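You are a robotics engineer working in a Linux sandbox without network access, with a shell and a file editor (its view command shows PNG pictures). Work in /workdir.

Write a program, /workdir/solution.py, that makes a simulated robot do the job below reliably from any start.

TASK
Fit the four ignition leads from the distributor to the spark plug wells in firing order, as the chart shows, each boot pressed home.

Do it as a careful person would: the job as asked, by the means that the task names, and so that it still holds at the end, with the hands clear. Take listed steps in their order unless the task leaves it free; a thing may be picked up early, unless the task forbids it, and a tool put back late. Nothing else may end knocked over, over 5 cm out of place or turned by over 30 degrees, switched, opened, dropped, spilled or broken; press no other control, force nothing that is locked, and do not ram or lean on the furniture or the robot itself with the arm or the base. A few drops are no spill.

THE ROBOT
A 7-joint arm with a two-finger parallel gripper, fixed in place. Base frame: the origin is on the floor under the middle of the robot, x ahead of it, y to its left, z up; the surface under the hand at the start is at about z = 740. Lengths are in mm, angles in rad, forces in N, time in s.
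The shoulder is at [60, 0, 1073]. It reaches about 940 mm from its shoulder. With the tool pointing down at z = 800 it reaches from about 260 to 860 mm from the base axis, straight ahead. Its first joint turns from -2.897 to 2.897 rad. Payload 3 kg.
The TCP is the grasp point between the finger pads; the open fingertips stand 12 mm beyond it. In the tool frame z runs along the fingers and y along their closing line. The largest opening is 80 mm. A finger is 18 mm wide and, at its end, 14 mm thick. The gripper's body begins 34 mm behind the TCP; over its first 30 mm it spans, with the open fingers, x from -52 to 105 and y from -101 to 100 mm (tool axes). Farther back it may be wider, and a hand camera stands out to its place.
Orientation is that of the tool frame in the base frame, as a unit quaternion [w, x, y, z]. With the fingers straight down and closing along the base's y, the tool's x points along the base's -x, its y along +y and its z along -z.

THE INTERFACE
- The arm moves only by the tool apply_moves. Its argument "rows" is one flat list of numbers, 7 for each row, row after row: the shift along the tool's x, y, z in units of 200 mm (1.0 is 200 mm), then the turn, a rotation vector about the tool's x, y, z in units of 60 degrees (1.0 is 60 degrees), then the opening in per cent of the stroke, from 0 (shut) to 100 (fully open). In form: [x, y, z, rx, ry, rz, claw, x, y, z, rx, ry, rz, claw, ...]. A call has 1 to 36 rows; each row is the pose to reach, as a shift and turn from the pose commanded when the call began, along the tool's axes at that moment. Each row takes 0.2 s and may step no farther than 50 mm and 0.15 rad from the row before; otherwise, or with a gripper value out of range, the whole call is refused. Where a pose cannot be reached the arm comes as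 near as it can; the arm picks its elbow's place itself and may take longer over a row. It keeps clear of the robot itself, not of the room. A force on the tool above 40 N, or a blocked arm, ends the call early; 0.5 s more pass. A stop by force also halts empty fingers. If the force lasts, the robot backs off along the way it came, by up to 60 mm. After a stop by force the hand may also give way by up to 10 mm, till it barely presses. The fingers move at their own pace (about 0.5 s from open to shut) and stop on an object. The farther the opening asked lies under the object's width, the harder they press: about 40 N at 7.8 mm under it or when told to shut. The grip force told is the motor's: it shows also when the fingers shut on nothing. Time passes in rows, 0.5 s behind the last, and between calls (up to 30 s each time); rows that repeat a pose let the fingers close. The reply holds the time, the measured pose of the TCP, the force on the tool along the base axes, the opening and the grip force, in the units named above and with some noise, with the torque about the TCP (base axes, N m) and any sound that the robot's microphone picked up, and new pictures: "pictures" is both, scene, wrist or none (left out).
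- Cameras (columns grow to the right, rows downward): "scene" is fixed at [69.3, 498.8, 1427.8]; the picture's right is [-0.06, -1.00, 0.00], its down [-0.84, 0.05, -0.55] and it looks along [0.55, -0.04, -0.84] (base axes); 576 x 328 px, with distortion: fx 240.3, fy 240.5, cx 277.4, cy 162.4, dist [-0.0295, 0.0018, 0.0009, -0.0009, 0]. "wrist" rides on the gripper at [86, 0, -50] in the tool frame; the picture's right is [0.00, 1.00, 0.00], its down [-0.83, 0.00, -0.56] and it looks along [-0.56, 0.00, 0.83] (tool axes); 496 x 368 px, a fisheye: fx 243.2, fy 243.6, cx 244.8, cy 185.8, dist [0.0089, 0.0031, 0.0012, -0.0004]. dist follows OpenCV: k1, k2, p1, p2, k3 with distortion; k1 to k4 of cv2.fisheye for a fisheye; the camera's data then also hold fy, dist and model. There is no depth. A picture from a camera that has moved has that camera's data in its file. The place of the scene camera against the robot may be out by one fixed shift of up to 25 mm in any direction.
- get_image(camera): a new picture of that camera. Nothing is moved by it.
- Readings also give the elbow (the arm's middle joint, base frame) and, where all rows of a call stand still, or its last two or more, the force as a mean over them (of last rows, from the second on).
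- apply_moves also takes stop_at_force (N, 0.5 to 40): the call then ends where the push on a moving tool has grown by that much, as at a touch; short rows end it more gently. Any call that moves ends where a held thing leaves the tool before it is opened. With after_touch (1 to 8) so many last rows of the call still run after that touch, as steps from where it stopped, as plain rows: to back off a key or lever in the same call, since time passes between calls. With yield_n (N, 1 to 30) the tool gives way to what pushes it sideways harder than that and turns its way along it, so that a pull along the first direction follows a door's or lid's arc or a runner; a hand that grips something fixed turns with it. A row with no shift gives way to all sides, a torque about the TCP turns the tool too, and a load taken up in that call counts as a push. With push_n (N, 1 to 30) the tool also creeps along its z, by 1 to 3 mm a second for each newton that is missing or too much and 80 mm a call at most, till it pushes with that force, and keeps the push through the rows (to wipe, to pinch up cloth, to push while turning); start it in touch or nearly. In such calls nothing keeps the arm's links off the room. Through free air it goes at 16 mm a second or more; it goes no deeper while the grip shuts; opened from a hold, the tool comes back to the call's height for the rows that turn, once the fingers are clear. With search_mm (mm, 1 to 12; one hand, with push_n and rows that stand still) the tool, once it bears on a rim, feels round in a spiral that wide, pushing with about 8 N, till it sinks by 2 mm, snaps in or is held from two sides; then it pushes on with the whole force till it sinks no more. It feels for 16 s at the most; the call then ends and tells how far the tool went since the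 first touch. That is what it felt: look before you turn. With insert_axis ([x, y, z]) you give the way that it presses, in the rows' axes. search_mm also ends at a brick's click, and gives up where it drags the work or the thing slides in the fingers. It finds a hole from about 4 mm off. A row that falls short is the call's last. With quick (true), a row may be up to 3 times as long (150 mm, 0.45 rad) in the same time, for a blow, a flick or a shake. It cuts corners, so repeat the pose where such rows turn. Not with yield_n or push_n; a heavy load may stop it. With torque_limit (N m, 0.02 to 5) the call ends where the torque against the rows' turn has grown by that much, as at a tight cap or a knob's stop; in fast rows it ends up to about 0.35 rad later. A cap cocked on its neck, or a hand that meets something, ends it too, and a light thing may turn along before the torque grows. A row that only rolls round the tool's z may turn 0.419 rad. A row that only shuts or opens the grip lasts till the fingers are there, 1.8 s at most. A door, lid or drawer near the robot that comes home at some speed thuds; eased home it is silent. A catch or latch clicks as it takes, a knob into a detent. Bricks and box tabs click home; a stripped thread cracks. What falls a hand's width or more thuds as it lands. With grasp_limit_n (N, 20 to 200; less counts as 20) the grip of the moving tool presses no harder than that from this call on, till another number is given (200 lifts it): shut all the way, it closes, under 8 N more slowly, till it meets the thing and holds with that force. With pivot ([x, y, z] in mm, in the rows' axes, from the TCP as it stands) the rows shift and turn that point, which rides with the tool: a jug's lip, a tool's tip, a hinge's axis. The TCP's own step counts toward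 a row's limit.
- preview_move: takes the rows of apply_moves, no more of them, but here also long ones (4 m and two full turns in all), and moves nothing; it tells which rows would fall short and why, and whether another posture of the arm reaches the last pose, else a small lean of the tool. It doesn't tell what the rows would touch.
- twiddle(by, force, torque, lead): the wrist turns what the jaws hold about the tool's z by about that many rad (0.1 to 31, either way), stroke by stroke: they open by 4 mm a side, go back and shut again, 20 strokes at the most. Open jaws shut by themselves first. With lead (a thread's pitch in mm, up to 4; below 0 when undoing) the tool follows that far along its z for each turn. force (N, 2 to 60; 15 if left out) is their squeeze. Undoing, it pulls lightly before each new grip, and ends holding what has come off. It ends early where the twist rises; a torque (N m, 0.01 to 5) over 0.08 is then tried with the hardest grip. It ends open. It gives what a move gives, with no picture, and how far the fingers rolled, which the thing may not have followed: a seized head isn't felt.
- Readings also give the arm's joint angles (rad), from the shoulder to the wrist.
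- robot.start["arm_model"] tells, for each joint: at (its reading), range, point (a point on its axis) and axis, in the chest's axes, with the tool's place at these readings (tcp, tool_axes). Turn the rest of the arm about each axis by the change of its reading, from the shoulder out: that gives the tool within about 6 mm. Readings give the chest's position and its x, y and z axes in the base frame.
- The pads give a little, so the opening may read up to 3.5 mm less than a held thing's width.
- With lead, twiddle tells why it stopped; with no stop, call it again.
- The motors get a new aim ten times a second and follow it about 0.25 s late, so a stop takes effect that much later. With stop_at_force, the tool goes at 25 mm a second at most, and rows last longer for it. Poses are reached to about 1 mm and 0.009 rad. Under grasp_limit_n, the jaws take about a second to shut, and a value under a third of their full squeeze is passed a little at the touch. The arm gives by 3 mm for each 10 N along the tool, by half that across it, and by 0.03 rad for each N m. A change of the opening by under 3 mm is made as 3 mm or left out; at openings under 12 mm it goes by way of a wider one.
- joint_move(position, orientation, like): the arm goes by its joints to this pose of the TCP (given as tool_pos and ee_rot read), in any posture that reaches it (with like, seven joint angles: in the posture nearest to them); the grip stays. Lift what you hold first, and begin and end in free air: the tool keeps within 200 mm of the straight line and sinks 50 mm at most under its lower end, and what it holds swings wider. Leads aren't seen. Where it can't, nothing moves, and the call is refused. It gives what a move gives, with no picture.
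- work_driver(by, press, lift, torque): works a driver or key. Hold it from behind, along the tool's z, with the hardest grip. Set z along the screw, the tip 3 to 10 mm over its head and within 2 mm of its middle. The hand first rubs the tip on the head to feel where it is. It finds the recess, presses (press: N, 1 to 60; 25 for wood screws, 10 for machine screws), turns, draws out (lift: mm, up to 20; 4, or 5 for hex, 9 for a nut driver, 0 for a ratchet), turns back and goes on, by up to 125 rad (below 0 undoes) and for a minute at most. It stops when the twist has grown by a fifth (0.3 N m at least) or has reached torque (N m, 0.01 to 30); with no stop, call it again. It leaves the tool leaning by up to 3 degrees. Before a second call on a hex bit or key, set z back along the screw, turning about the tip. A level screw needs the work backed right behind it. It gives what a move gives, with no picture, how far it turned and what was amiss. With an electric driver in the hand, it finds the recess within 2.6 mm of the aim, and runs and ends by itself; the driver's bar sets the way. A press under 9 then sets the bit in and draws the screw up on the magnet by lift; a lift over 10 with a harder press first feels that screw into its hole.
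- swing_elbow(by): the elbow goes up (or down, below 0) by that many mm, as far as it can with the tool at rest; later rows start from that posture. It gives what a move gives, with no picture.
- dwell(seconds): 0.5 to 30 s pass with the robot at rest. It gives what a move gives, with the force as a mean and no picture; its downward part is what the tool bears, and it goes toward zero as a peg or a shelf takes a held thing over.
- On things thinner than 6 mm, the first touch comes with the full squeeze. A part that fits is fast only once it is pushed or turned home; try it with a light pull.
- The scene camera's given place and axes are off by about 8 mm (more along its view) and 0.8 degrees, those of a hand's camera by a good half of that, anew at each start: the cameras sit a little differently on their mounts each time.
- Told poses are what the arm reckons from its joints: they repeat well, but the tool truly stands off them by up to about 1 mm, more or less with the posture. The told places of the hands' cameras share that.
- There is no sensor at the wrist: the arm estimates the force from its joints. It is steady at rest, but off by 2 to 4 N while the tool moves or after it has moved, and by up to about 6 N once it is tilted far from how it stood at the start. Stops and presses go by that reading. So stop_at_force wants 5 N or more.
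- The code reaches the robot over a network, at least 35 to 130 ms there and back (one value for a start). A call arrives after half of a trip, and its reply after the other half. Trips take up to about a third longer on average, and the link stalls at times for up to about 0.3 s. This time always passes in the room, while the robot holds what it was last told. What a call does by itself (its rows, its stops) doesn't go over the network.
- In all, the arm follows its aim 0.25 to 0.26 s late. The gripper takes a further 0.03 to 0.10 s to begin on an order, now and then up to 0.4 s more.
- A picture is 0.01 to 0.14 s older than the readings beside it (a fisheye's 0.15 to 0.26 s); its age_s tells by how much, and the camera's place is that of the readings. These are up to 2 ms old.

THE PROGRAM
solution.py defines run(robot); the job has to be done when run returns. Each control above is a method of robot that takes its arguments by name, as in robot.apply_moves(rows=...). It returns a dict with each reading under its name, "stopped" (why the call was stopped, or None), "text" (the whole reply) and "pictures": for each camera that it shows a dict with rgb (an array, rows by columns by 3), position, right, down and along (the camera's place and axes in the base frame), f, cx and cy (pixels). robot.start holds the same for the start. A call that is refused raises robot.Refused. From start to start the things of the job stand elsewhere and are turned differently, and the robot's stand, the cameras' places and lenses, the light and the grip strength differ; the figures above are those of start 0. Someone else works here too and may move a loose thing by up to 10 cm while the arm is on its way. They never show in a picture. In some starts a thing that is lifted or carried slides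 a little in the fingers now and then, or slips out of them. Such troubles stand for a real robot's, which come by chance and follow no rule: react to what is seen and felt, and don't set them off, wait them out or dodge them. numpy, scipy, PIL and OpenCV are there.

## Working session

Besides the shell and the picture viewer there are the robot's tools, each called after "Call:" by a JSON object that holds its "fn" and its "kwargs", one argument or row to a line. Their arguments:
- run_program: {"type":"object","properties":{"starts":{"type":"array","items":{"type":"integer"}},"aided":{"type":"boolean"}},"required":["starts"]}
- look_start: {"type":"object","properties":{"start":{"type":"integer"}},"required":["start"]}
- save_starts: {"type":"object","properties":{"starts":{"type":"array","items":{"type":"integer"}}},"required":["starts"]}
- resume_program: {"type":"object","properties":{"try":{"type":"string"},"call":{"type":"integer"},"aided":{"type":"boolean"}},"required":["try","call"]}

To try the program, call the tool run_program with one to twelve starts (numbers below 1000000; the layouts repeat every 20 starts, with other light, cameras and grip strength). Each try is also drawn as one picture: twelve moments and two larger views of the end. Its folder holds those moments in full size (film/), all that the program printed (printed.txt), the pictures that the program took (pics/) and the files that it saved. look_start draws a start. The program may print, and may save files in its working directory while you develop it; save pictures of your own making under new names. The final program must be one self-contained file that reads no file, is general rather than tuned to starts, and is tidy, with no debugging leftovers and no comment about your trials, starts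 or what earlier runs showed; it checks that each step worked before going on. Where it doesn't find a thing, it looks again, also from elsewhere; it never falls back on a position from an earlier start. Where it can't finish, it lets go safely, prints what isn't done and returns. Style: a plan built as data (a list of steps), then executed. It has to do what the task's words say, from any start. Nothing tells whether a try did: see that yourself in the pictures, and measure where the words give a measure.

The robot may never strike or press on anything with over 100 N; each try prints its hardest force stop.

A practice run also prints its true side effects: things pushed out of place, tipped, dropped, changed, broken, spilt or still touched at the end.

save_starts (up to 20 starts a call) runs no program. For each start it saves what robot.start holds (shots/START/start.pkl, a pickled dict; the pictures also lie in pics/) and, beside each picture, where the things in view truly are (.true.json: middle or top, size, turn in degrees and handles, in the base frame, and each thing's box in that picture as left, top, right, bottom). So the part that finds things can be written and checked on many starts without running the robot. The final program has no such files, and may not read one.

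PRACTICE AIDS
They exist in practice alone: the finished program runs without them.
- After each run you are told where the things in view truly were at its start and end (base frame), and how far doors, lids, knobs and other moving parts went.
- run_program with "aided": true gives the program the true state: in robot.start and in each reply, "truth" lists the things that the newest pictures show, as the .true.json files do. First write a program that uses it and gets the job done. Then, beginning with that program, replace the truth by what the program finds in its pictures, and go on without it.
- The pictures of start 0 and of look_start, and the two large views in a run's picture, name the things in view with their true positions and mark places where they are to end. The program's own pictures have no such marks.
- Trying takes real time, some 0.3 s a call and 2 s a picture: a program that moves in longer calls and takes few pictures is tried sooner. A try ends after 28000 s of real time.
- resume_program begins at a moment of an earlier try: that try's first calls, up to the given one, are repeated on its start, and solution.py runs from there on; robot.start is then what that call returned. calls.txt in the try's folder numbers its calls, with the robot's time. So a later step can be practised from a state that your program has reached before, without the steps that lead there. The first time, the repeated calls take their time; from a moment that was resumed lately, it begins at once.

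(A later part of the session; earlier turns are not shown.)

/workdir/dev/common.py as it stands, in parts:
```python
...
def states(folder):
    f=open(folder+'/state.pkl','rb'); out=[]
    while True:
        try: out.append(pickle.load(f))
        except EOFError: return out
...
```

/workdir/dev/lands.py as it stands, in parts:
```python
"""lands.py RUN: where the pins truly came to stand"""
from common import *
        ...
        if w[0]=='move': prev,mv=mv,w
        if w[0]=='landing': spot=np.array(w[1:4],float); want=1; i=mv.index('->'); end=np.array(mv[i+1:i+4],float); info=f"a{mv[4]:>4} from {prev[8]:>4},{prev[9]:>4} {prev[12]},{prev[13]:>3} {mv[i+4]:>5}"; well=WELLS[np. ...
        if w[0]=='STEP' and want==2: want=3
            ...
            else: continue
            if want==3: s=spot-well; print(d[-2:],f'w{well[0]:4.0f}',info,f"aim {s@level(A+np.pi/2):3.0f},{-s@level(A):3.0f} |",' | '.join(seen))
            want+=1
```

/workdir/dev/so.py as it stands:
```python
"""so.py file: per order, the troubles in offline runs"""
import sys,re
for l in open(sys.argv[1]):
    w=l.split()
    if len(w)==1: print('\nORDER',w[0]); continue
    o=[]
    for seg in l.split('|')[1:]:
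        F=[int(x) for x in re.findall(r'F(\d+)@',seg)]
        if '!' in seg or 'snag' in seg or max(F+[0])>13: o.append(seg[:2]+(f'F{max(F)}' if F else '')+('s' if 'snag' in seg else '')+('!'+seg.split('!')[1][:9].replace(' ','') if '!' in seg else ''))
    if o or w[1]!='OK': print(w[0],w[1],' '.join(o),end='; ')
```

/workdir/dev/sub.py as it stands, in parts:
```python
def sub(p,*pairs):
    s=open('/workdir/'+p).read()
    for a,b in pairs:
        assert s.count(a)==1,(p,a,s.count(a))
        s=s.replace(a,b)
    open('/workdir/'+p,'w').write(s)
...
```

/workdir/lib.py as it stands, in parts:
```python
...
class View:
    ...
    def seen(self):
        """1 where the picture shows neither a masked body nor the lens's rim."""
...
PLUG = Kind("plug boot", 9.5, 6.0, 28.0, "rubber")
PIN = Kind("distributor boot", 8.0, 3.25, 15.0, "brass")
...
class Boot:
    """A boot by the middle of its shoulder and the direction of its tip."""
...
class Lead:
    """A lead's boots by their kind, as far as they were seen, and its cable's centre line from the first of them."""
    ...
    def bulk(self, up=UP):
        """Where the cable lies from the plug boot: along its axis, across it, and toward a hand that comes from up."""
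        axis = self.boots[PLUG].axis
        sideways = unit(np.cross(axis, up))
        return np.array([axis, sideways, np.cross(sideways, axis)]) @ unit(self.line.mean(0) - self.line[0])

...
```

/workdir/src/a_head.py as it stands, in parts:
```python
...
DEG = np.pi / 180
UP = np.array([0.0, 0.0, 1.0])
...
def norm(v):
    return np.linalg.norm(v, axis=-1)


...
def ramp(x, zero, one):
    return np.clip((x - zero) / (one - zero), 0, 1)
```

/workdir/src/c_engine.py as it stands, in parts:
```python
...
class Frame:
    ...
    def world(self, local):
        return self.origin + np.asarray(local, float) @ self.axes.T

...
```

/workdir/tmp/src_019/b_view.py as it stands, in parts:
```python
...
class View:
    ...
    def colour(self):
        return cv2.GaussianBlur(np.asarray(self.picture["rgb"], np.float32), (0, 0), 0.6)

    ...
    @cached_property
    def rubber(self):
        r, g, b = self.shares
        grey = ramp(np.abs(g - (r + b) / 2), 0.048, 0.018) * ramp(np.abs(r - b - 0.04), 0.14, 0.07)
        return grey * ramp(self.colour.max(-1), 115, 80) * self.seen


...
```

View /workdir/tmp/v.png

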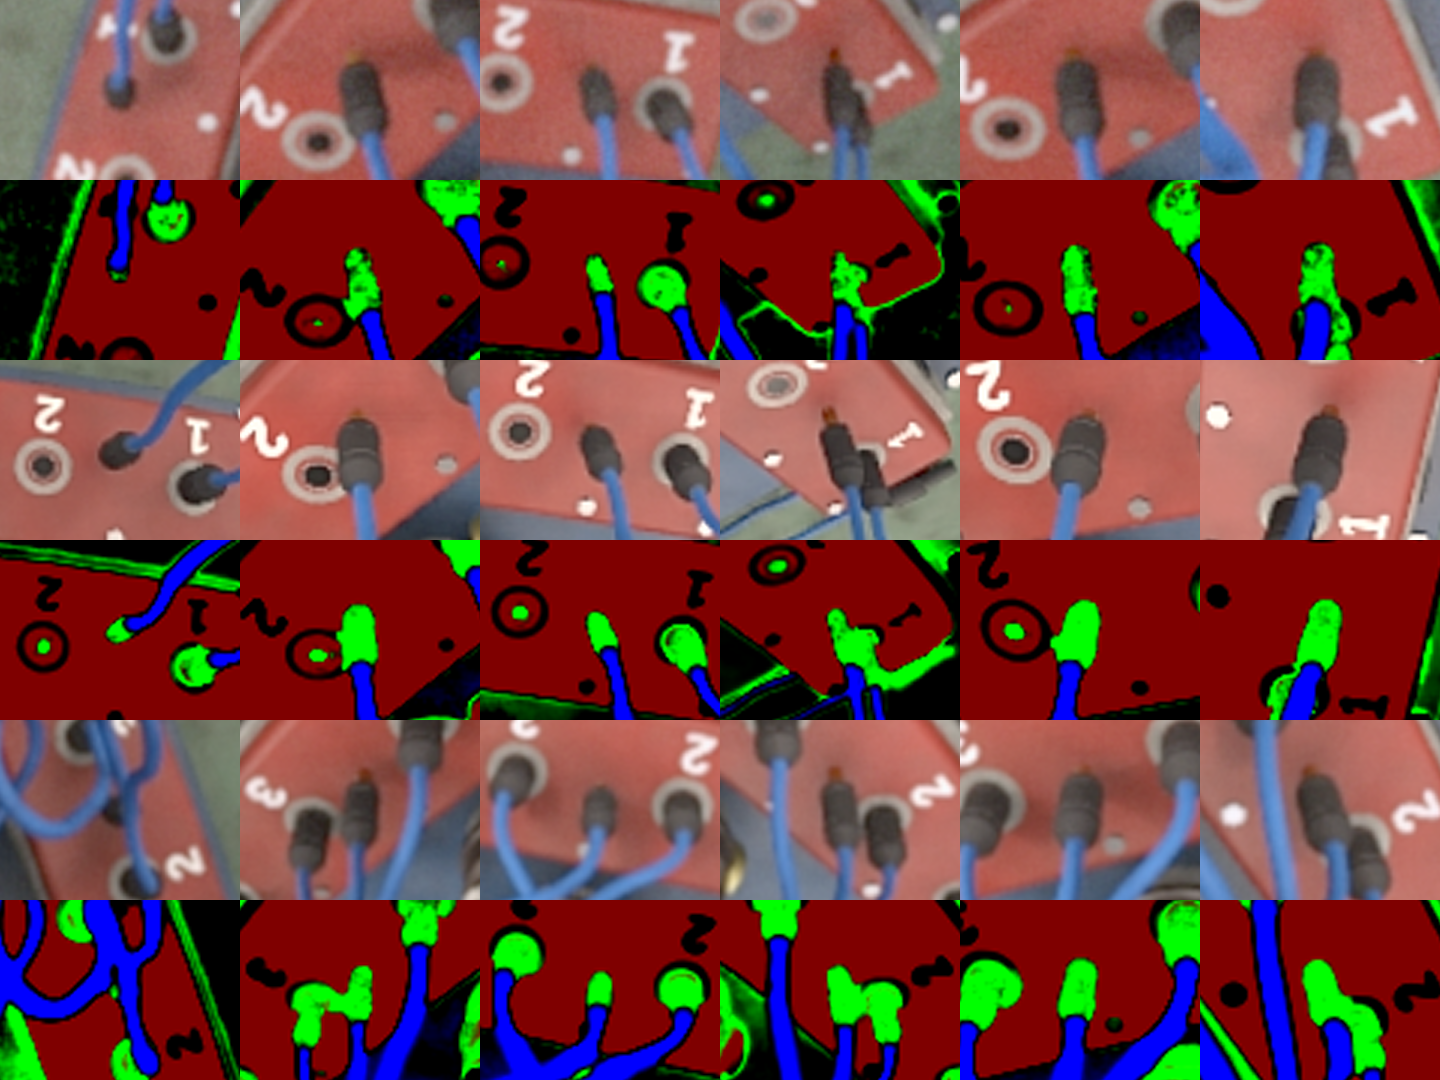

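```bash
cd /workdir && python - <<'E'
import sys; sys.path.insert(0,'dev')
from sub import *
sub('src/b_view.py',('''    def rubber(self):
''','''    def rubber(self):
        """Dark grey, also where the cover's red blurs into it."""
'''),
("        return grey * ramp(self.colour.max(-1), 115, 80)","        tinged = ramp(np.abs(r - g - 0.1), 0.14, 0.06) * ramp(np.abs(g - b - 0.01), 0.055, 0.025)\n        return np.maximum(grey, tinged) * ramp(self.colour.max(-1), 115, 80)"))
E
python build.py lib; cd dev; python fe.py 019; grep -n "rubber" ../src/c_engine.py
```

```text
019_20 36: [1,1,1] t20/20 s0.73 | 55: [2,0,0] t1/1 s0.85 | 74: [1,0,0] t6/5 s0.95 | 93: [1,1,0] t4/4 s0.91
019_22 26: [0,-1,-1] t5/6 s0.84 | 72: [0,0,1] t20/20 s0.87 | 81: [1,-1,-1] t47/41 s0.78 | 102: [0,0,0] t9/8 s0.92 | 131: [0,0,0] t12/12 s0.81 | 140: [0,-1,0] t31/29 s0.75
019_23 30: [-1,0,-1] t7/8 s0.91 | 49: [1,0,-2] t119/117 s0.76 | 107: [0,0,0] t14/14 s0.85 | 136: [0,0,-1] t2/3 s0.84 | 163: [0,0,-1] t14/14 s0.71 | 190: [7,-3,6] t12/14 s0.64 | 201: [0,0,-3] t90/90 s0.67
019_24 26: [1,1,0] t3/3 s0.80 | 45: [0,0,1] t18/18 s0.78 | 54: [0,0,-2] t21/22 s0.80 | 95: [1,1,1] t8/8 s0.80 | 122: [2,-1,-1] t3/3 s0.85 | 157: [1,0,-1] t10/10 s0.64 | 198: [1,0,0] t36/34 s0.86
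019_25 26: [0,1,-1] t7/6 s0.84 | 45: [1,0,0] t115/113 s0.81 | 92: [0,0,1] t8/7 s0.87 | 111: [15,-1,6] t51/26 s0.62 | 138: [-1,1,0] t18/18 s0.92 | 167: [1,0,1] t16/16 s0.91
019_26 26: [0,-1,1] t8/6 s0.82 | 45: [-1,1,-1] t8/7 s0.81 | 74: [0,0,-1] t3/3 s0.86 | 103: [1,0,-1] t9/8 s0.93
019_27 36: [-1,0,1] t29/30 s0.75 | 57: [-1,1,0] t3/4 s0.74 | 76: [0,1,0] t9/9 s0.85 | 105: [0,1,0] t7/7 s0.82 | 114: [0,1,0] t16/16 s0.82
019_29 26: [0,1,-1] t3/3 s0.92 | 37: [-2,-4,-2] t40/41 s0.72 | 60: [0,0,0] t46/46 s0.89 | 79: [0,0,-1] t10/9 s0.70 | 110: [1,-1,0] t44/46 s0.70 | 119: [0,-1,1] t40/40 s0.76 | 148: [0,0,0] t7/7 s0.91
019_31 26: [0,0,-1] t6/7 s0.82 | 95: [0,0,-1] t4/4 s0.80 | 118: [-1,1,-2] t7/8 s0.76 | 147: [0,1,0] t6/6 s0.78
019_32 36: [1,1,0] t7/6 s0.94 | 55: [0,0,-1] t10/11 s0.92 | 74: [0,0,-1] t7/6 s0.88
019_34 26: [0,0,0] t3/3 s0.92 | 45: [-1,0,0] t50/50 s0.80 | 66: [-1,0,0] t3/4 s0.79 | 85: [-1,0,0] t5/4 s0.92 | 104: [-1,0,0] t7/6 s0.81
019_38 26: [0,-1,-1] t9/9 s0.92 | 45: [-1,-2,-1] t8/8 s0.92 | 64: [0,0,-1] t4/3 s0.80 | 93: [0,-1,-2] t3/3 s0.86
```

```bash
cd /workdir/dev; pkill -f "for o in"; pkill -f sim.py; sleep 1; pkill -f sim.py; python so.py ../tmp/o.out | tail -n 1; python - <<'E'
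s=open('lands.py').read()
s=s.replace("        if w[0]=='landing':","        if w[0]=='pic': last=int(w[1])\n        if w[0]=='landing':\n            st=[s for s in states(d) if s['tag']=='loose' and s['n']<=last+1][-1]; g=E.world(np.array(prev[8:11],float)); B,line=min(((B,l) for B,l in st['leads'] if 'plug boot' in B),key=lambda x:norm(x[0]['plug boot'][0]-g)); LD=Lead({(PLUG if 'plug' in k else PIN):Boot(PLUG if 'plug' in k else PIN,*b) for k,b in B.items()},line); bk=LD.bulk(); ax=LD.boots[PLUG].axis; gap=line[-1]-line[0]; shape=f\"bulk {np.arcsin(bk[1]*LD.side)/DEG:3.0f},{np.arcsin(bk[2])/DEG:3.0f} gap {gap@np.cross(ax,UP):3.0f},{gap@ax:3.0f}\"\n        if w[0]=='landing':")
s=s.replace("' | '.join(seen))","shape,'|',seen[0].replace('side ','').replace('ahead ','').replace('tilt ','t'))")
open('lands.py','w').write(s)
E
python lands.py 019 | sort -t'|' -k2.7,2.10n | awk 'NR<=16 || NR>=42 || NR%4==0'
```

```text
Terminated ORDER=$o ; 20 w  41 a  40 from  311,  -2 t,  0   h15 aim  53,  2 | bulk -24,  0 gap -42,-38 |  14  10 z  24 t12
23 w-123 a -70 from -287, -86 t,  0  h173 aim  55,  7 | bulk -12, -4 gap -61,-20 |  30  -3 z  28 t5
31 w 123 a  45 from  215, -65 t,  0  h112 aim  36, 36 | bulk -10, -0 gap -65,-55 |  43  -4 z  47 t42
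24 w-123 a  40 from  306, -81 t,  0   h22 aim  51,  1 | bulk  -9, -2 gap -74,-205 |   2  77 z -32 t10
29 w-123 a -80 from -216,-121 t,  0  h120 aim  41, 31 | bulk  -9, -4 gap -46, -4 |  16  24 z  26 t9
34 w 123 a  45 from -214,-130 t,  0  h120 aim  41, 31 | bulk  -6, -4 gap -47, -5 |   7  14 z  24 t14
29 w-123 a  45 from -287, -86 t,  0    h7 aim  52,  2 | bulk  -4, -1 gap -72,-26 |  13  13 z  25 t14
34 w-123 a  40 from  268, -95 t,  0   h23 aim  51,  0 | bulk  -2, -4 gap -82,-35 |  27  -1 z  27 t11
24 w  41 a  45 from -283, -67 t,  0   h15 aim  53,  2 | bulk  -0, -4 gap -45, -4 |  24   3 z  25 t10
24 w-123 a -70 from  282, -85 t, -8  h172 aim  51,  3 | bulk   1,-12 gap -74,-38 |  52  28 z  22 t33
25 w-123 a  45 from  461, -56 t,  0  h165 aim -53,  2 | bulk  13, -1 gap  41, -2 |                               
31 w  41 a  45 from  317, -67 t,  0    h7 aim  52,  2 | bulk  13, -3 gap -45, -2 |  49  13 z  25 t12
20 w 123 a  45 from  323,-122 t,  0  h158 aim  50,  3 | bulk  15, -3 gap -46, -0 |  48   8 z  25 t10
22 w  41 a  40 from  328, -79 t,  0  h157 aim  55,  6 | bulk  15, -3 gap -45, -1 |  51  -2 z  25 t8
23 w 123 a -70 from -412, -24 t,  0  h-52 aim  45, 25 | bulk  15, -7 gap -45,  4 |                               
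24 w 123 a -70 from -401,-104 t,  0  h-68 aim  40, 35 | bulk  15, -3 gap -46, -1 |  38  29 z  24 t11
27 w-123 a -70 from -403,  46 t,  0  h172 aim  55,  4 | bulk  15, -3 gap -46,  1 |  50  -4 z  25 t11
32 w-123 a -70 from -379, -72 t,  0  h172 aim  51,  3 | bulk  15, -3 gap -46, -3 |  50  -4 z  26 t9
20 w-123 a  40 from -366,   6 t,  0   h15 aim  53,  2 | bulk  16, -3 gap -47, -1 |  49   1 z  25 t10
25 w 123 a  40 from  309,  53 t,  0  h158 aim  50,  3 | bulk  16, -3 gap -46,  2 |  45  -4 z  25 t10
34 w -41 a -70 from  350,  29 t,  0  h165 aim  50,  1 | bulk  16, -3 gap -44, -1 |  50  -5 z  25 t10
24 w-123 a  40 from  285, -84 t,  0   h-0 aim  55, -0 | bulk  17, -3 gap -68, -7 |  45  14 z  24 t14
29 w  41 a  40 from -297, -97 t,  0   h22 aim -55,  5 | bulk  17, -2 gap  67,-28 | -30  20 z  17 t55
31 w 123 a  45 from  279,-107 t,  0   h22 aim -50,  3 | bulk  17,  1 gap  67, -9 | -45  -2 z  26 t9
26 w -41 a  45 from -287, -85 t,  0    h7 aim  50,  6 | bulk  18, -3 gap -69, -3 |  41  -9 z  26 t9
26 w-123 a  45 from  306, -29 t,  0   h22 aim  53, -4 | bulk  18,  5 gap -69, -4 |  44 -23 z  26 t11
32 w  41 a  45 from  328,  20 t,  0    h7 aim  52,  2 | bulk  18, -2 gap -101,-25 |  44  -7 z  26 t10
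31 w -41 a  40 from  232,   0 t,  0   h-0 aim  49, -0 | bulk  21, -3 gap -108,-24 |  34  -6 z  26 t11
25 w -41 a  45 from  306, -32 t,  0   h23 aim  53, -1 | bulk  26, -3 gap -65, -5 |  46 -30 z  25 t9
22 w 123 a  40 from  315, -63 t,  0  h150 aim  51,  6 | bulk  30, -4 gap -78, 17 |  24   7 z  23 t25
29 w -41 a  45 from  309,  -7 t,  0    h7 aim  50,  6 | bulk  32, -3 gap -65, -4 |  45  -0 z  26 t4
27 w  41 a  40 from -326, -75 t,  0  h157 aim  55,  6 | bulk  34,  9 gap -72, -3 |  40  11 z  20 t40
27 w -41 a  45 from  309,  -9 t,  0   h22 aim  53,  0 | bulk  34, -3 gap -69,  1 |  28  25 z  27 t5
23 w -41 a  45 from  282, -82 t,  0    h8 aim  50,  5 | bulk  42, -3 gap -62,  5 |  43  -7 z  27 t9
38 w -41 a  40 from  281, -82 t,  0    h8 aim  50,  5 | bulk  45, -2 gap -58,  7 |  47  -6 z  26 t7
23 w -41 a  45 from  281, -82 t,  0   h30 aim  52, -7 | bulk  47, -3 gap -68, 13 |  40 -17 z  37 t2
23 w -41 a -70 from  328, -77 t,  0  h165 aim -50,  3 | bulk  48,  1 gap 215,-64 | -70   2 z  26 t16
22 w -41 a  40 from  314, -85 t,  0    h7 aim  50,  6 | bulk  54, -1 gap -52,  4 |  34 -18 z  25 t6
22 w 123 a -70 from -316,  38 t,  0 h-150 aim -51,  6 | bulk  60,  2 gap 120,  7 |  69  11 z -23 t9
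23 w 123 a  45 from  328, -88 t, -9   h15 aim -52,  2 | bulk  69, 11 gap  -4, 51 |  67 -40 z -19 t57
```

```bash
cd /workdir && ls && wc -l src/*.py && cat src/a_head.py src/b_view.py
```

```text
build.py
dev
lib.py
pics
runs
shots
sims
solution.py
src
start0
tmp
tools.py
    99 src/a_head.py
   129 src/b_view.py
   187 src/c_engine.py
   343 src/d_leads.py
   134 src/e_room.py
   207 src/f_arm.py
   415 src/g_plan.py
    59 src/g_touch.py
   206 src/h1_hand.py
   171 src/h2_scout.py
   166 src/i_job.py
  2116 total
"""Fit four ignition leads between the distributor and the spark plug wells.

Lengths are in mm and angles in rad, in the robot's base frame unless a name says otherwise.
The engine frame has its origin on the valve cover midway between the wells; u runs from
well 1 to well 4 and v toward the distributor.
"""
from collections import Counter
from collections.abc import Callable
from contextlib import suppress
from dataclasses import dataclass, field, replace
from functools import cache, cached_property, partial
from itertools import permutations, product

import cv2
import numpy as np
from scipy import ndimage
from scipy.optimize import least_squares
from scipy.spatial import cKDTree
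from scipy.spatial.transform import Rotation

DEG = np.pi / 180
UP = np.array([0.0, 0.0, 1.0])

TABLE_Z = 740.0
TABLE_COLOUR = np.array([86.0, 100.0, 77.0])
COVER_HEIGHT = 70.0
WELLS = np.array([[u, 0.0, 0.0] for u in (-123, -41, 41, 123)])
TOWERS = np.array([[20, 98, 26.4], [-20, 98, 26.4], [-20, 138, 26.4], [20, 138, 26.4]])  # clockwise
CHART_LEAN = 28 * DEG
CHART_TOWERS = np.array([[26, 148], [-26, 148], [-26, 200], [26, 200]])  # across and up its face, clockwise


class Trouble(Exception):
    """A step did not work."""


# ---------------------------------------------------------------- geometry

def unit(v):
    v = np.asarray(v, float)
    return v / np.maximum(np.linalg.norm(v, axis=-1, keepdims=True), 1e-12)


def norm(v):
    return np.linalg.norm(v, axis=-1)


def wrap(angle):
    return (angle + np.pi) % (2 * np.pi) - np.pi


def level(azimuth):
    """The level unit vector with this azimuth."""
    return np.stack([np.cos(azimuth), np.sin(azimuth), np.zeros_like(azimuth)], -1)


def azimuth_of(v):
    return np.arctan2(v[..., 1], v[..., 0])


def turn(rotvec):
    return Rotation.from_rotvec(rotvec).as_matrix()


def rotvec_of(matrix):
    return Rotation.from_matrix(matrix).as_rotvec()


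def swing(a, b):
    """The rotation vector of the shortest turn that takes direction a to direction b."""
    axis = np.cross(a, b)
    return unit(axis) * np.arctan2(norm(axis), np.sum(a * b, -1))[..., None]


def across(axis):
    """Two unit vectors at right angles to this axis and to each other."""
    first = unit(np.cross(axis, np.where(np.abs(axis[..., 2:]) < 0.9, UP, [1.0, 0, 0])))
    return first, np.cross(axis, first)


def lean(heading, tilt):
    """Tool axes with the fingers tilted from straight down toward the heading, the camera behind."""
    z = np.sin(tilt) * level(heading) - np.cos(tilt) * UP
    x = -np.cos(tilt) * level(heading) - np.sin(tilt) * UP
    return np.stack([x, np.cross(z, x), z], -1)


def lattice(*ticks):
    """All combinations of these coordinates, one in each row."""
    return np.stack(np.meshgrid(*ticks, indexing="ij"), -1).reshape(-1, len(ticks)).astype(float)


def span(low, high, step):
    return np.linspace(low, high, int(round((high - low) / step)) + 1)


def ramp(x, zero, one):
    return np.clip((x - zero) / (one - zero), 0, 1)


# ---------------------------------------------------------------- pictures

class View:
    """A picture, its camera and the colour classes of its pixels."""

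    def __init__(self, picture, tool=None, masks=()):
        self.picture, self.tool, self.masks = picture, tool, list(masks)
        self.middle = np.array([picture["cx"], picture["cy"]])
        self.remount(np.zeros(7))

    def remount(self, mount):
        """Correct the camera's told place by a shift and a turn along its own axes, and its focal length."""
        self.mount = mount
        told = np.array([self.picture[name] for name in ("right", "down", "along")], float).T
        self.position = np.array(self.picture["position"], float) + told @ mount[:3]
        self.axes = told @ turn(mount[3:6])
        self.focal = np.array([self.picture["f"], self.picture.get("fy", self.picture["f"])]) * (1 + mount[6])
        return self

    def without(self, masks):
        """This view, blind to some convex bodies, each given by its corners."""
        return View(self.picture, self.tool, self.masks + masks).remount(self.mount)

    def project(self, points):
        x, y, z = np.moveaxis((points - self.position) @ self.axes, -1, 0)
        k = self.picture.get("dist", np.zeros(5))
        if self.picture.get("model") == "fisheye":
            radius = np.hypot(x, y) + 1e-9
            angle = np.arctan2(radius, z)
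            a2 = angle * angle
            scale = angle * (1 + a2 * (k[0] + a2 * (k[1] + a2 * (k[2] + a2 * k[3])))) / radius
        else:
            z = np.maximum(z, 1e-3)
            r2 = np.minimum((x * x + y * y) / (z * z), 3)
            scale = (1 + r2 * (k[0] + r2 * k[1])) / z
        return np.stack([x * scale, y * scale], -1) * self.focal + self.middle

    def sample(self, image, points):
        """The values of an image of this view where these points show; 0 outside it."""
        return pick(image, self.project(points))

    @cached_property
    def colour(self):
        return cv2.GaussianBlur(np.asarray(self.picture["rgb"], np.float32), (0, 0), 0.6)

    @cached_property
    def shares(self):
        """The shares of red, green and blue in each pixel."""
        lifted = self.colour + 6
        return np.moveaxis(lifted / lifted.sum(-1, keepdims=True), -1, 0)

    @cached_property
    def seen(self):
        """1 where the picture shows neither a masked body nor the lens's rim."""
        rows, columns = np.indices(self.colour.shape[:2])
        mask = np.ones(rows.shape, np.uint8)
        if self.tool is not None:
            mask[np.hypot(columns - self.middle[0], rows - self.middle[1]) > 1.07 * self.focal[0]] = 0
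        for corners in self.masks:
            cv2.fillConvexPoly(mask, cv2.convexHull(self.project(corners).round().astype(np.int32)), 0)
        return cv2.erode(mask, np.ones((5, 5), np.uint8), borderValue=0).astype(np.float32)

    @cached_property
    def red(self):
        r, g, _ = self.shares
        return ramp(r - g, 0.17, 0.3) * self.seen

    @cached_property
    def blue(self):
        r, g, b = self.shares
        return ramp(b - np.maximum(r, g), 0.03, 0.11) * self.seen

    @cached_property
    def green(self):
        r, g, b = self.shares
        return ramp(g - (r + b) / 2, 0.02, 0.04) * ramp(g - np.maximum(r, b), -0.03, 0) * self.seen

    @cached_property
    def cable(self):
        r, g, b = self.shares
        return ramp(b - np.maximum(r, g), 0.09, 0.19) * self.seen

    @cached_property
    def ridge(self):
        """Like cable, but highest along the middle of a thin stripe."""
        fine, wide = (cv2.GaussianBlur(self.cable, (0, 0), sigma) for sigma in (1.5, 9))
        return 1.4 * fine * (1 - 0.7 * wide)

    @cached_property
    def opponent(self):
        """Brightness and two colour differences, for finding edges."""
        mix = np.array([[1 / 3, 1 / 3, 1 / 3], [-1.25, 2.5, -1.25], [0.8, 0, -0.8]], np.float32)
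        return cv2.GaussianBlur(self.colour, (0, 0), 0.6) @ mix.T

    @cached_property
    def brass(self):
        """Yellow to red, as brass mirrors the cover that it stands on."""
        r, g, b = self.shares
        return ramp(r - b, 0.1, 0.18) * ramp(r - g, -0.02, 0.03) * self.seen

    @cached_property
    def rubber(self):
        """Dark grey, also where the cover's red blurs into it."""
        r, g, b = self.shares
        grey = ramp(np.abs(g - (r + b) / 2), 0.048, 0.018) * ramp(np.abs(r - b - 0.04), 0.14, 0.07)
        tinged = ramp(np.abs(r - g - 0.1), 0.14, 0.06) * ramp(np.abs(g - b - 0.01), 0.055, 0.025)
        return np.maximum(grey, tinged) * ramp(self.colour.max(-1), 115, 80) * self.seen


def pick(image, pixels):
    """Interpolate an image at any array of pixel places."""
    flat = pixels.reshape(-1, 2).astype(np.float32)
    count = len(flat)
    sheet = np.concatenate([flat, np.zeros((1024 - count % 1024, 2), np.float32)]).reshape(-1, 1024, 2)
    values = cv2.remap(image, sheet, None, cv2.INTER_LINEAR)
    return values.reshape((-1,) + image.shape[2:])[:count].reshape(pixels.shape[:-1] + image.shape[2:])


def hand_outline(pose, opening):
    """Convex parts of what the wrist camera sees of the hand."""
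    gap = opening / 2
    parts = [lattice((-60, 22), (y, y + 21), (-70, -29)) for y in range(-105, 105, 21)]
    for side in (-1, 1):
        pad = lattice((-10, 10), side * np.array([gap - 1, gap + 15]), (-8, 13))
        root = lattice((-12, 12), side * np.array([gap + 8, gap + 29]), (-40, -24))
        parts += [pad, root, np.concatenate([pad[pad[:, 2] < 0], root[root[:, 2] > -30]])]
    return [pose[0] + part @ pose[1].T for part in parts]
```

```bash
cd /workdir && cat src/i_job.py
```

```text
# ---------------------------------------------------------------- the job

ATTEMPTS = 9


class Job:
    def __init__(self, robot):
        self.arm, self.room = Arm(robot), Room()
        self.hand = Hand(self.arm, self.room)
        self.scout, self.planner = Scout(self.hand), self.hand.planner
        self.put_down = None  # how to be rid of what is held, should its step fail

    def fetch(self, number):
        """Lift a loose lead by its plug boot in a hold for this well; one that lies badly is laid out first."""
        room, hand, planner = self.room, self.hand, self.planner
        holds = cache(partial(planner.well_holds, number))
        self.put_down = hand.lay_down
        for _ in range(3):
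            views = self.scout.survey_table()
            choices = [(lead, move) for lead in room.loose for move in planner.liftings(lead, holds(lead))[:1]]
            note("  choices", [(round(move.cost), round(room.burial(lead))) for lead, move in choices])  # DEV
            if not choices:
                raise Trouble("no lead can be taken")
            lead, move = min(choices, key=lambda choice: choice[1].cost + room.burial(choice[0]))
            self.scout.study(lead, move.path[0][0], views)
            move = hand.take(planner.liftings(lead, holds(lead)), loose=True)
            room.loose.remove(lead)
            hand.carry(move.path[1:])
            if move.held in holds(lead):
                return lead.side, lead.bulk(move.path[0][1] @ hand_side(move.held.axis))
            self.arm.photo("scene"); note_hang(self.arm)  # DEV
            hand.lay_down()
        raise Trouble("no lead comes to lie well")

    def bring_lead(self, number):
        """Put a loose lead's plug boot into its well, with the other boot standing on the cover beside it."""
        hand, seat = self.hand, self.room.seats[number, PLUG]
        side, bulk = self.fetch(number)
        move = hand.begin(self.planner.deliveries(number, [hand.held], side, bulk, self.arm.pose[0]))
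        note("  landing", self.room.engine.local(move.landing))  # DEV
        hand.carry(move.path[:-1])
        hand.find_mouth(seat)
        self.room.fitted[number] = Lead({PIN: Boot(PIN, move.landing + PIN.tip_length * UP, -UP)}, None)
        self.finish(number, PLUG, move)

    def move_free_end(self, number, kind):
        """Take the free boot of a lead whose other boot is seated, and put it into its seat."""
        hand, lead, seat = self.hand, self.room.fitted[number], self.room.seats[number, kind]
        boot, anchor = lead.boots.get(kind), lead.boots[other_kind(kind)]
        moves = self.planner.transfers(lead, boot, seat, anchor) if boot and lead.grasps[kind] < 4 else []
        if not moves or moves[0].cost > (200 if boot.tip[2] > self.room.engine.origin[2] - 5 else 80):
            return self.take_out(number, anchor)
        lead.grasps[kind] += 1
        move = hand.take(moves)
        self.put_down = partial(hand.put_back, move)
        hand.carry(move.path[1:-1])
        self.arm.photo("scene")  # DEV
        hand.find_mouth(seat)
        self.finish(number, kind, move)

    def take_out(self, number, anchor):
        """Pull a lead whose free end can't be got at out of its seat, and lay it out on the table anew."""
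        hand = self.hand
        self.put_down = None
        place, axes = hand.take(self.planner.pickups(self.room.fitted[number], anchor, standing_holds(anchor.kind))).path[0]
        self.arm.travel([(place + (anchor.kind.tip_length + 5) * UP, axes)], step=3)
        del self.room.fitted[number]
        self.put_down = hand.lay_down
        hand.lay_down()

    def press_again(self, number):
        """Press those boots of a lead that stand in their seats but are not home."""
        room, lead = self.room, self.room.fitted[number]
        for kind, boot in lead.boots.items():
            if room.is_entered(number, kind) and not room.is_home(number, kind):
                lead.grasps[kind] += 1
                self.finish(number, kind, self.hand.take(self.planner.pressings(lead, boot, room.seats[number, kind])))

    def finish(self, number, kind, move):
        """Press the held boot, which has entered its seat, home and let it go."""
        lead, seat = self.room.fitted[number], self.room.seats[number, kind]
        self.put_down = None
        if not self.room.is_entered(number, kind):
            lead.line = arch(seat, lead.boots[other_kind(kind)])
        lead.boots[kind] = seat.raised(HOME_WITHIN)
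        if self.hand.press_home(seat, move.held):
            lead.boots[kind] = seat
        self.hand.let_go()

    def seat_boot(self, number, kind):
        """See to it that one boot of the lead with this place in the firing order is home."""
        room = self.room
        if number in room.fitted:
            self.scout.watch_leads()
        if number not in room.fitted:
            self.bring_lead(number)
        elif room.is_entered(number, kind) or not room.is_home(number, other_kind(kind)):
            self.press_again(number)
        else:
            self.move_free_end(number, kind)
        if not room.is_home(number, kind):
            raise Trouble("the boot is not home yet")

    def check_boots(self):
        self.scout.watch_leads()
        for key in self.room.seats:
            if not self.room.is_home(*key):
                self.seat_boot(*key)
                raise Trouble("a boot had come loose")

    def stand_clear(self):
        kinematics = self.arm.kinematics
        bearing = azimuth_of(self.room.engine.origin - kinematics.shoulder)
        pose = at_height(kinematics.shoulder + 380 * level(bearing), self.room.table + HIGH + 60), lean(bearing, 0)
        self.hand.reach(pose, kinematics.postures(*stacked([[pose]]))[0][0])

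    def recover(self):
        """Put down what is held and get the fingers clear."""
        with suppress(Trouble, self.arm.robot.Refused):
            if self.arm.holding and self.put_down:
                self.put_down()
        with suppress(Trouble, self.arm.robot.Refused):
            if self.hand.engaged:
                self.hand.let_go()

    def attempt(self, step):
        """Carry out a step, again and a little differently where it goes wrong; True if it worked."""
        for count in range(ATTEMPTS):
            self.hand.repeating = count > 0
            TAG[0] = step.goal; note("STEP", step.goal, count, self.arm.reading["t"])  # DEV
            try:
                step.action(*step.arguments)
                return True
            except (Trouble, self.arm.robot.Refused) as trouble:
                print(f"{step.goal}: {trouble}")
                note("  TROUBLE", trouble); self.arm.photo(); self.arm.photo("scene")  # DEV
                self.recover()
        return False


@dataclass
class Step:
    goal: str
    action: Callable
    arguments: tuple = ()


def make_plan(job):
    plan = [Step("find the engine", job.scout.find_engine),
            Step("measure the wells and towers", job.scout.measure_engine),
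            Step("read the chart", job.scout.read_wiring)]
    for number, ordinal in enumerate(("first", "second", "third", "fourth")):
        plan += [Step(f"seat the {ordinal} lead's {kind.name}", job.seat_boot, (number, kind)) for kind in (PLUG, PIN)]
    return plan + [Step("check all boots", job.check_boots), Step("stand clear", job.stand_clear)]


def run(robot):
    job = Job(robot)
    plan = make_plan(job)
    for index, step in enumerate(plan):
        if not job.attempt(step):
            print("Not done:", "; ".join(left.goal for left in plan[index:]))
            return
    print("All four leads are fitted.")
```

```bash
cd /workdir && cat src/h1_hand.py
```

```text
# ---------------------------------------------------------------- handling

PRESS_FORCE = 28.0
SNAG_FORCE = 10.0
ARM_GIVE = 0.2  # mm for each newton


class Hand:
    """Carries out planned moves, and feels boots into their seats."""

    def __init__(self, arm, room):
        self.arm, self.room, self.planner = arm, room, Planner(arm, room)
        self.held = held_boot(PLUG, np.pi / 2, 0)  # the boot last taken, in the tool frame
        self.random = np.random.default_rng(0)
        self.repeating = False
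        self.engaged = False  # whether the fingers are down at a boot

    def variation(self, count):
        """Random numbers by which a repeated attempt differs from the first."""
        return self.random.normal(size=count) * self.repeating

    def reach(self, pose, joints):
        """Go through free air to a pose, in this posture."""
        arm = self.arm
        for skip in (0, 0, 1, 2):
            route = [arm.joints] + self.planner.routes(joints)[skip]
            stops = np.concatenate([arm.kinematics.stops(start, goal) for start, goal in zip(route, route[1:])])
            poses = list(zip(*arm.kinematics.forward(stops)[:2]))[:-1] + [pose]
            with suppress(arm.robot.Refused):
                for stop, posture in zip(poses, stops):
                    arm.swing_to(stop, posture)
                return
            note("   refused", posture)  # DEV
            self.draw_in()
        raise Trouble("the arm found no way")

    def draw_in(self):
        """Draw the hand in toward the robot and raise the elbow: from there most ways are open."""
        arm, shoulder = self.arm, self.arm.kinematics.shoulder
        place, axes = self.planner.aloft(arm.pose)
        near = at_height(shoulder + 430 * level(azimuth_of(place - shoulder)), place[2] + 40)
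        arm.follow(self.planner.through(arm.pose, (place, axes), (near, axes)), step=25)
        with suppress(arm.robot.Refused):
            arm.reading = arm.listen(arm.robot.swing_elbow(by=300))

    def begin(self, moves):
        """Go to the start of the best of these moves that the arm can go through, and give that move."""
        costs = np.array([move.cost for move in moves]) + 4 * self.variation(len(moves))
        for index in np.argsort(costs)[:6]:
            note_plan(self, moves[index])  # DEV
            self.reach(moves[index].poses[0], moves[index].joints)
            if self.arm.can_follow(moves[index].poses):
                return moves[index]
        raise Trouble("the arm has no way to do it")

    def take(self, moves, loose=False):
        """Begin one of these moves and close the fingers on its boot; gives that move."""
        arm = self.arm
        arm.set_jaws(36)
        move = self.begin(moves)
        grasp = move.path[0]
        boot = move.held.out_of(grasp)
        self.held, self.engaged = move.held, True
        if len(move.way_in) > 1:
            arm.travel(move.way_in[:-1], step=20, swivel=0.1)
            arm.follow(move.way_in[-1:], step=5, rest=1, stop_at_force=12)
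        if loose and boot.kind is not CABLE:
            match = Sight([arm.photo()], self.room.engine).boot_match(boot.kind, boot.row[None])[0]
            note("   ready", match)  # DEV
            if match < 0.3:
                raise Trouble(f"the {boot.kind.name} is no longer where it was")
        self.room.missed.append(grasp)
        arm.set_jaws(move.opening)
        arm.follow([grasp], step=4, stop_at_force=12)
        arm.photo()  # DEV
        if norm(arm.pose[0] - grasp[0]) > 5:
            raise Trouble("something is in the fingers' way")
        arm.set_jaws(0)
        if not boot.kind.radius - 1 < arm.width < 2 * boot.kind.radius + 1.5:
            arm.set_jaws(move.opening)
            raise Trouble(f"the fingers did not close on the {boot.kind.name} alone")
        self.room.missed.clear()
        self.held = boot.into(arm.pose)
        self.held.shoulder[1], self.held.axis = 0, unit(self.held.axis * [1, 0, 1])
        return move

    def carry(self, path):
        self.arm.travel(path, step=20, swivel=0.1, rest=2)
        if not self.arm.holding:
            raise Trouble("the lead slipped out of the fingers")

    def dab(self, seat, axes, aside=0):
        """Lower the held boot's tip into a seat's mouth, or so far beside it; False if it meets something."""
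        arm = self.arm
        home, axes = aligned(axes, self.held, seat)
        rim = home + seat.kind.tip_length * UP + aside * axes[:, 1]
        rise = max(seat.shoulder[2] + (12 if aside else 3.5) - self.held.out_of(arm.pose).tip[2], 0)
        above = arm.pose[0] + rise * UP
        free = arm.follow([(above, arm.pose[1]), (at_height(rim, max(above[2], rim[2] + 3.5)), axes), (rim - DAB_DEPTH * UP, axes)],
                          step=2, swivel=0.04, stop_at_force=10)
        if not arm.holding:
            raise Trouble("the lead slipped out of the fingers")
        return free

    def find_mouth(self, seat):
        """Dab where the seat's mouth most likely is, and learn from each touch, till the tip sinks in.

        Now and then a dab beside the mouth tells whether the boot has slid along the fingers.
        """
        arm, hunch, axes = self.arm, Hunch(self.held, seat), self.arm.pose[1]
        arm.photo(); note_truth("held", self.held.out_of(arm.pose))  # DEV
        for count in range(24):
            aside = seat.kind.tip_radius + 3.5 if count % 10 == 2 else 0
            free = self.dab(seat, axes, aside)
            note("  try", (hunch.held.out_of(arm.pose).tip - seat.shoulder) @ np.array([np.cross(axes[:, 1], UP), axes[:, 1], UP]).T)  # DEV
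            if not aside and (free or self.held.out_of(arm.pose).tip[2] < seat.shoulder[2] - 6):
                return
            if not free:
                hunch.learn(arm.pose)
                self.held = hunch.best()
        raise Trouble("the boot found no way in")

    def press(self, seat, axes, wobble):
        """Press the held boot down, rocking it by this angle so that it doesn't jam; gives the height left."""
        arm = self.arm
        home, axes = aligned(axes, self.held, seat)
        pivot, phases = seat.at(0.3 * seat.kind.tip_length), np.arange(34)[:, None] * 60 * DEG
        rocks = turn(wobble * (np.sin(phases) * axes[:, 1] + np.cos(phases) * np.cross(axes[:, 1], UP) / 2))
        rises = np.linspace(arm.pose[0][2] - home[2] - 2, -10, len(rocks))[:, None]
        places = pivot + np.einsum("nij,nj->ni", rocks, home + np.maximum(rises, 0) * UP - pivot)
        free = clearance(self.room.solid_distance, places, rocks @ axes, hand_balls(0)[1]) > 1.5
        places += np.minimum(rises, 0) * UP - 2 * axes[2, 2] * axes[:, 2] * [1, 1, 0]  # the arm gives most along the tool
        if free.any():
            arm.follow(list(zip(places[free], rocks[free] @ axes)), step=10, stop_at_force=PRESS_FORCE)
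        note("  press", self.held.out_of(arm.pose).shoulder - seat.shoulder, arm.heard["snap"], arm.force)  # DEV
        return arm.pose[0][2] - home[2]

    def press_home(self, seat, hold):
        """Press an entered boot till it snaps; True if it does. One that jams is let loose to right itself."""
        arm, snaps, axes = self.arm, self.arm.heard["snap"], self.arm.pose[1]
        for count, wobble in enumerate((1.5, 3, 2, 4.5, 3)):
            left = self.press(seat, axes, wobble * DEG)
            if arm.force[2] > 8:
                arm.follow([(arm.pose[0] + ARM_GIVE * arm.force, arm.pose[1])])
            if arm.heard["snap"] == snaps and (count or left < -2):
                arm.set_jaws(2 * seat.kind.radius + 5)
                self.held, standing = hold, seat.raised(np.clip(left, 5, seat.kind.tip_length))
                arm.follow([aligned(axes, hold, standing)], step=3, swivel=0.05, stop_at_force=10)
                arm.set_jaws(0)
            if arm.heard["snap"] > snaps or not arm.holding:
                break
        return arm.heard["snap"] > snaps

    def is_open(self, path):
        """Whether the arm can follow this path without the hand's body meeting anything solid."""
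        places, axes = (array[0] for array in stacked([path]))
        return clearance(self.room.solid_distance, places, axes, hand_balls(0)[1]).min() > 2 and self.arm.can_follow(path)

    def ways_up(self, shift):
        """Ways out of the cables for the open hand that begin with this shift, the steepest first."""
        planner, (place, axes) = self.planner, self.arm.pose
        for share, rise in ((1, 130), (1, 50), (1, 0), (0.6, 0), (0, 0)):
            start = place + share * shift
            yield planner.through((start, axes), (start + rise * UP, axes), planner.aloft((start, axes)))
        inward = unit(self.arm.kinematics.shoulder - place)
        for length, way in product((150, 60), unit([UP - axes[:, 2], UP, inward - axes[:, 2], UP + inward])):
            yield [(place + length * way, axes)]

    def let_go(self):
        """Open the fingers and rise clear of the cables. If one holds the hand, go back and try beside."""
        arm = self.arm
        arm.set_jaws(max(arm.opening, 2 * self.held.kind.radius + 8))
        place, axes = arm.pose
        start = place + SHORT_APPROACH * axes @ way_out(self.held)
        for aside in np.array([(0, 0, 0), (0, 0, -70), (0, 70, -40), (0, -70, -40), (-90, 0, 0)]) @ axes.T:
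            path = next(filter(self.is_open, self.ways_up(start + aside - arm.pose[0])), None)
            if not path or arm.follow(path, step=10, swivel=0.1, stop_at_force=SNAG_FORCE):
                break
            note("  NB snag", arm.force)  # DEV
            passed = np.argmin([norm(pose[0] - arm.pose[0]) for pose in path])
            arm.follow(path[:passed][:1:-1] + [(start + 25 * UP, axes)], step=10, swivel=0.1, stop_at_force=25)
        self.engaged = False

    def set_down(self, pose):
        """Lower the held boot to this pose, or till just before it touches."""
        if not self.arm.follow([pose], step=4, stop_at_force=8):
            self.arm.follow([(self.arm.pose[0] + 4 * UP, self.arm.pose[1])])

    def lay_down(self):
        """Lift the held lead clear and lay it on a free part of the table."""
        arm, planner = self.arm, self.planner
        place, axes = arm.pose
        self.carry(planner.through(arm.pose, (at_height(place, max(place[2], self.room.table + 200)), axes), planner.aloft(arm.pose)))
        move = self.begin(planner.layings(self.held, place))
        self.carry(move.path[:-1])
        self.set_down(move.path[-1])
        self.let_go()

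    def put_back(self, move):
        """Take the held boot back along a move to where it was picked up."""
        place, axes = self.arm.pose
        passed = 1 + np.argmin([norm(pose[0] - place) for pose in move.path[1:-1]])
        self.carry([(place + 15 * UP, axes)] + move.path[passed:0:-1])
        self.set_down(move.path[0])
```

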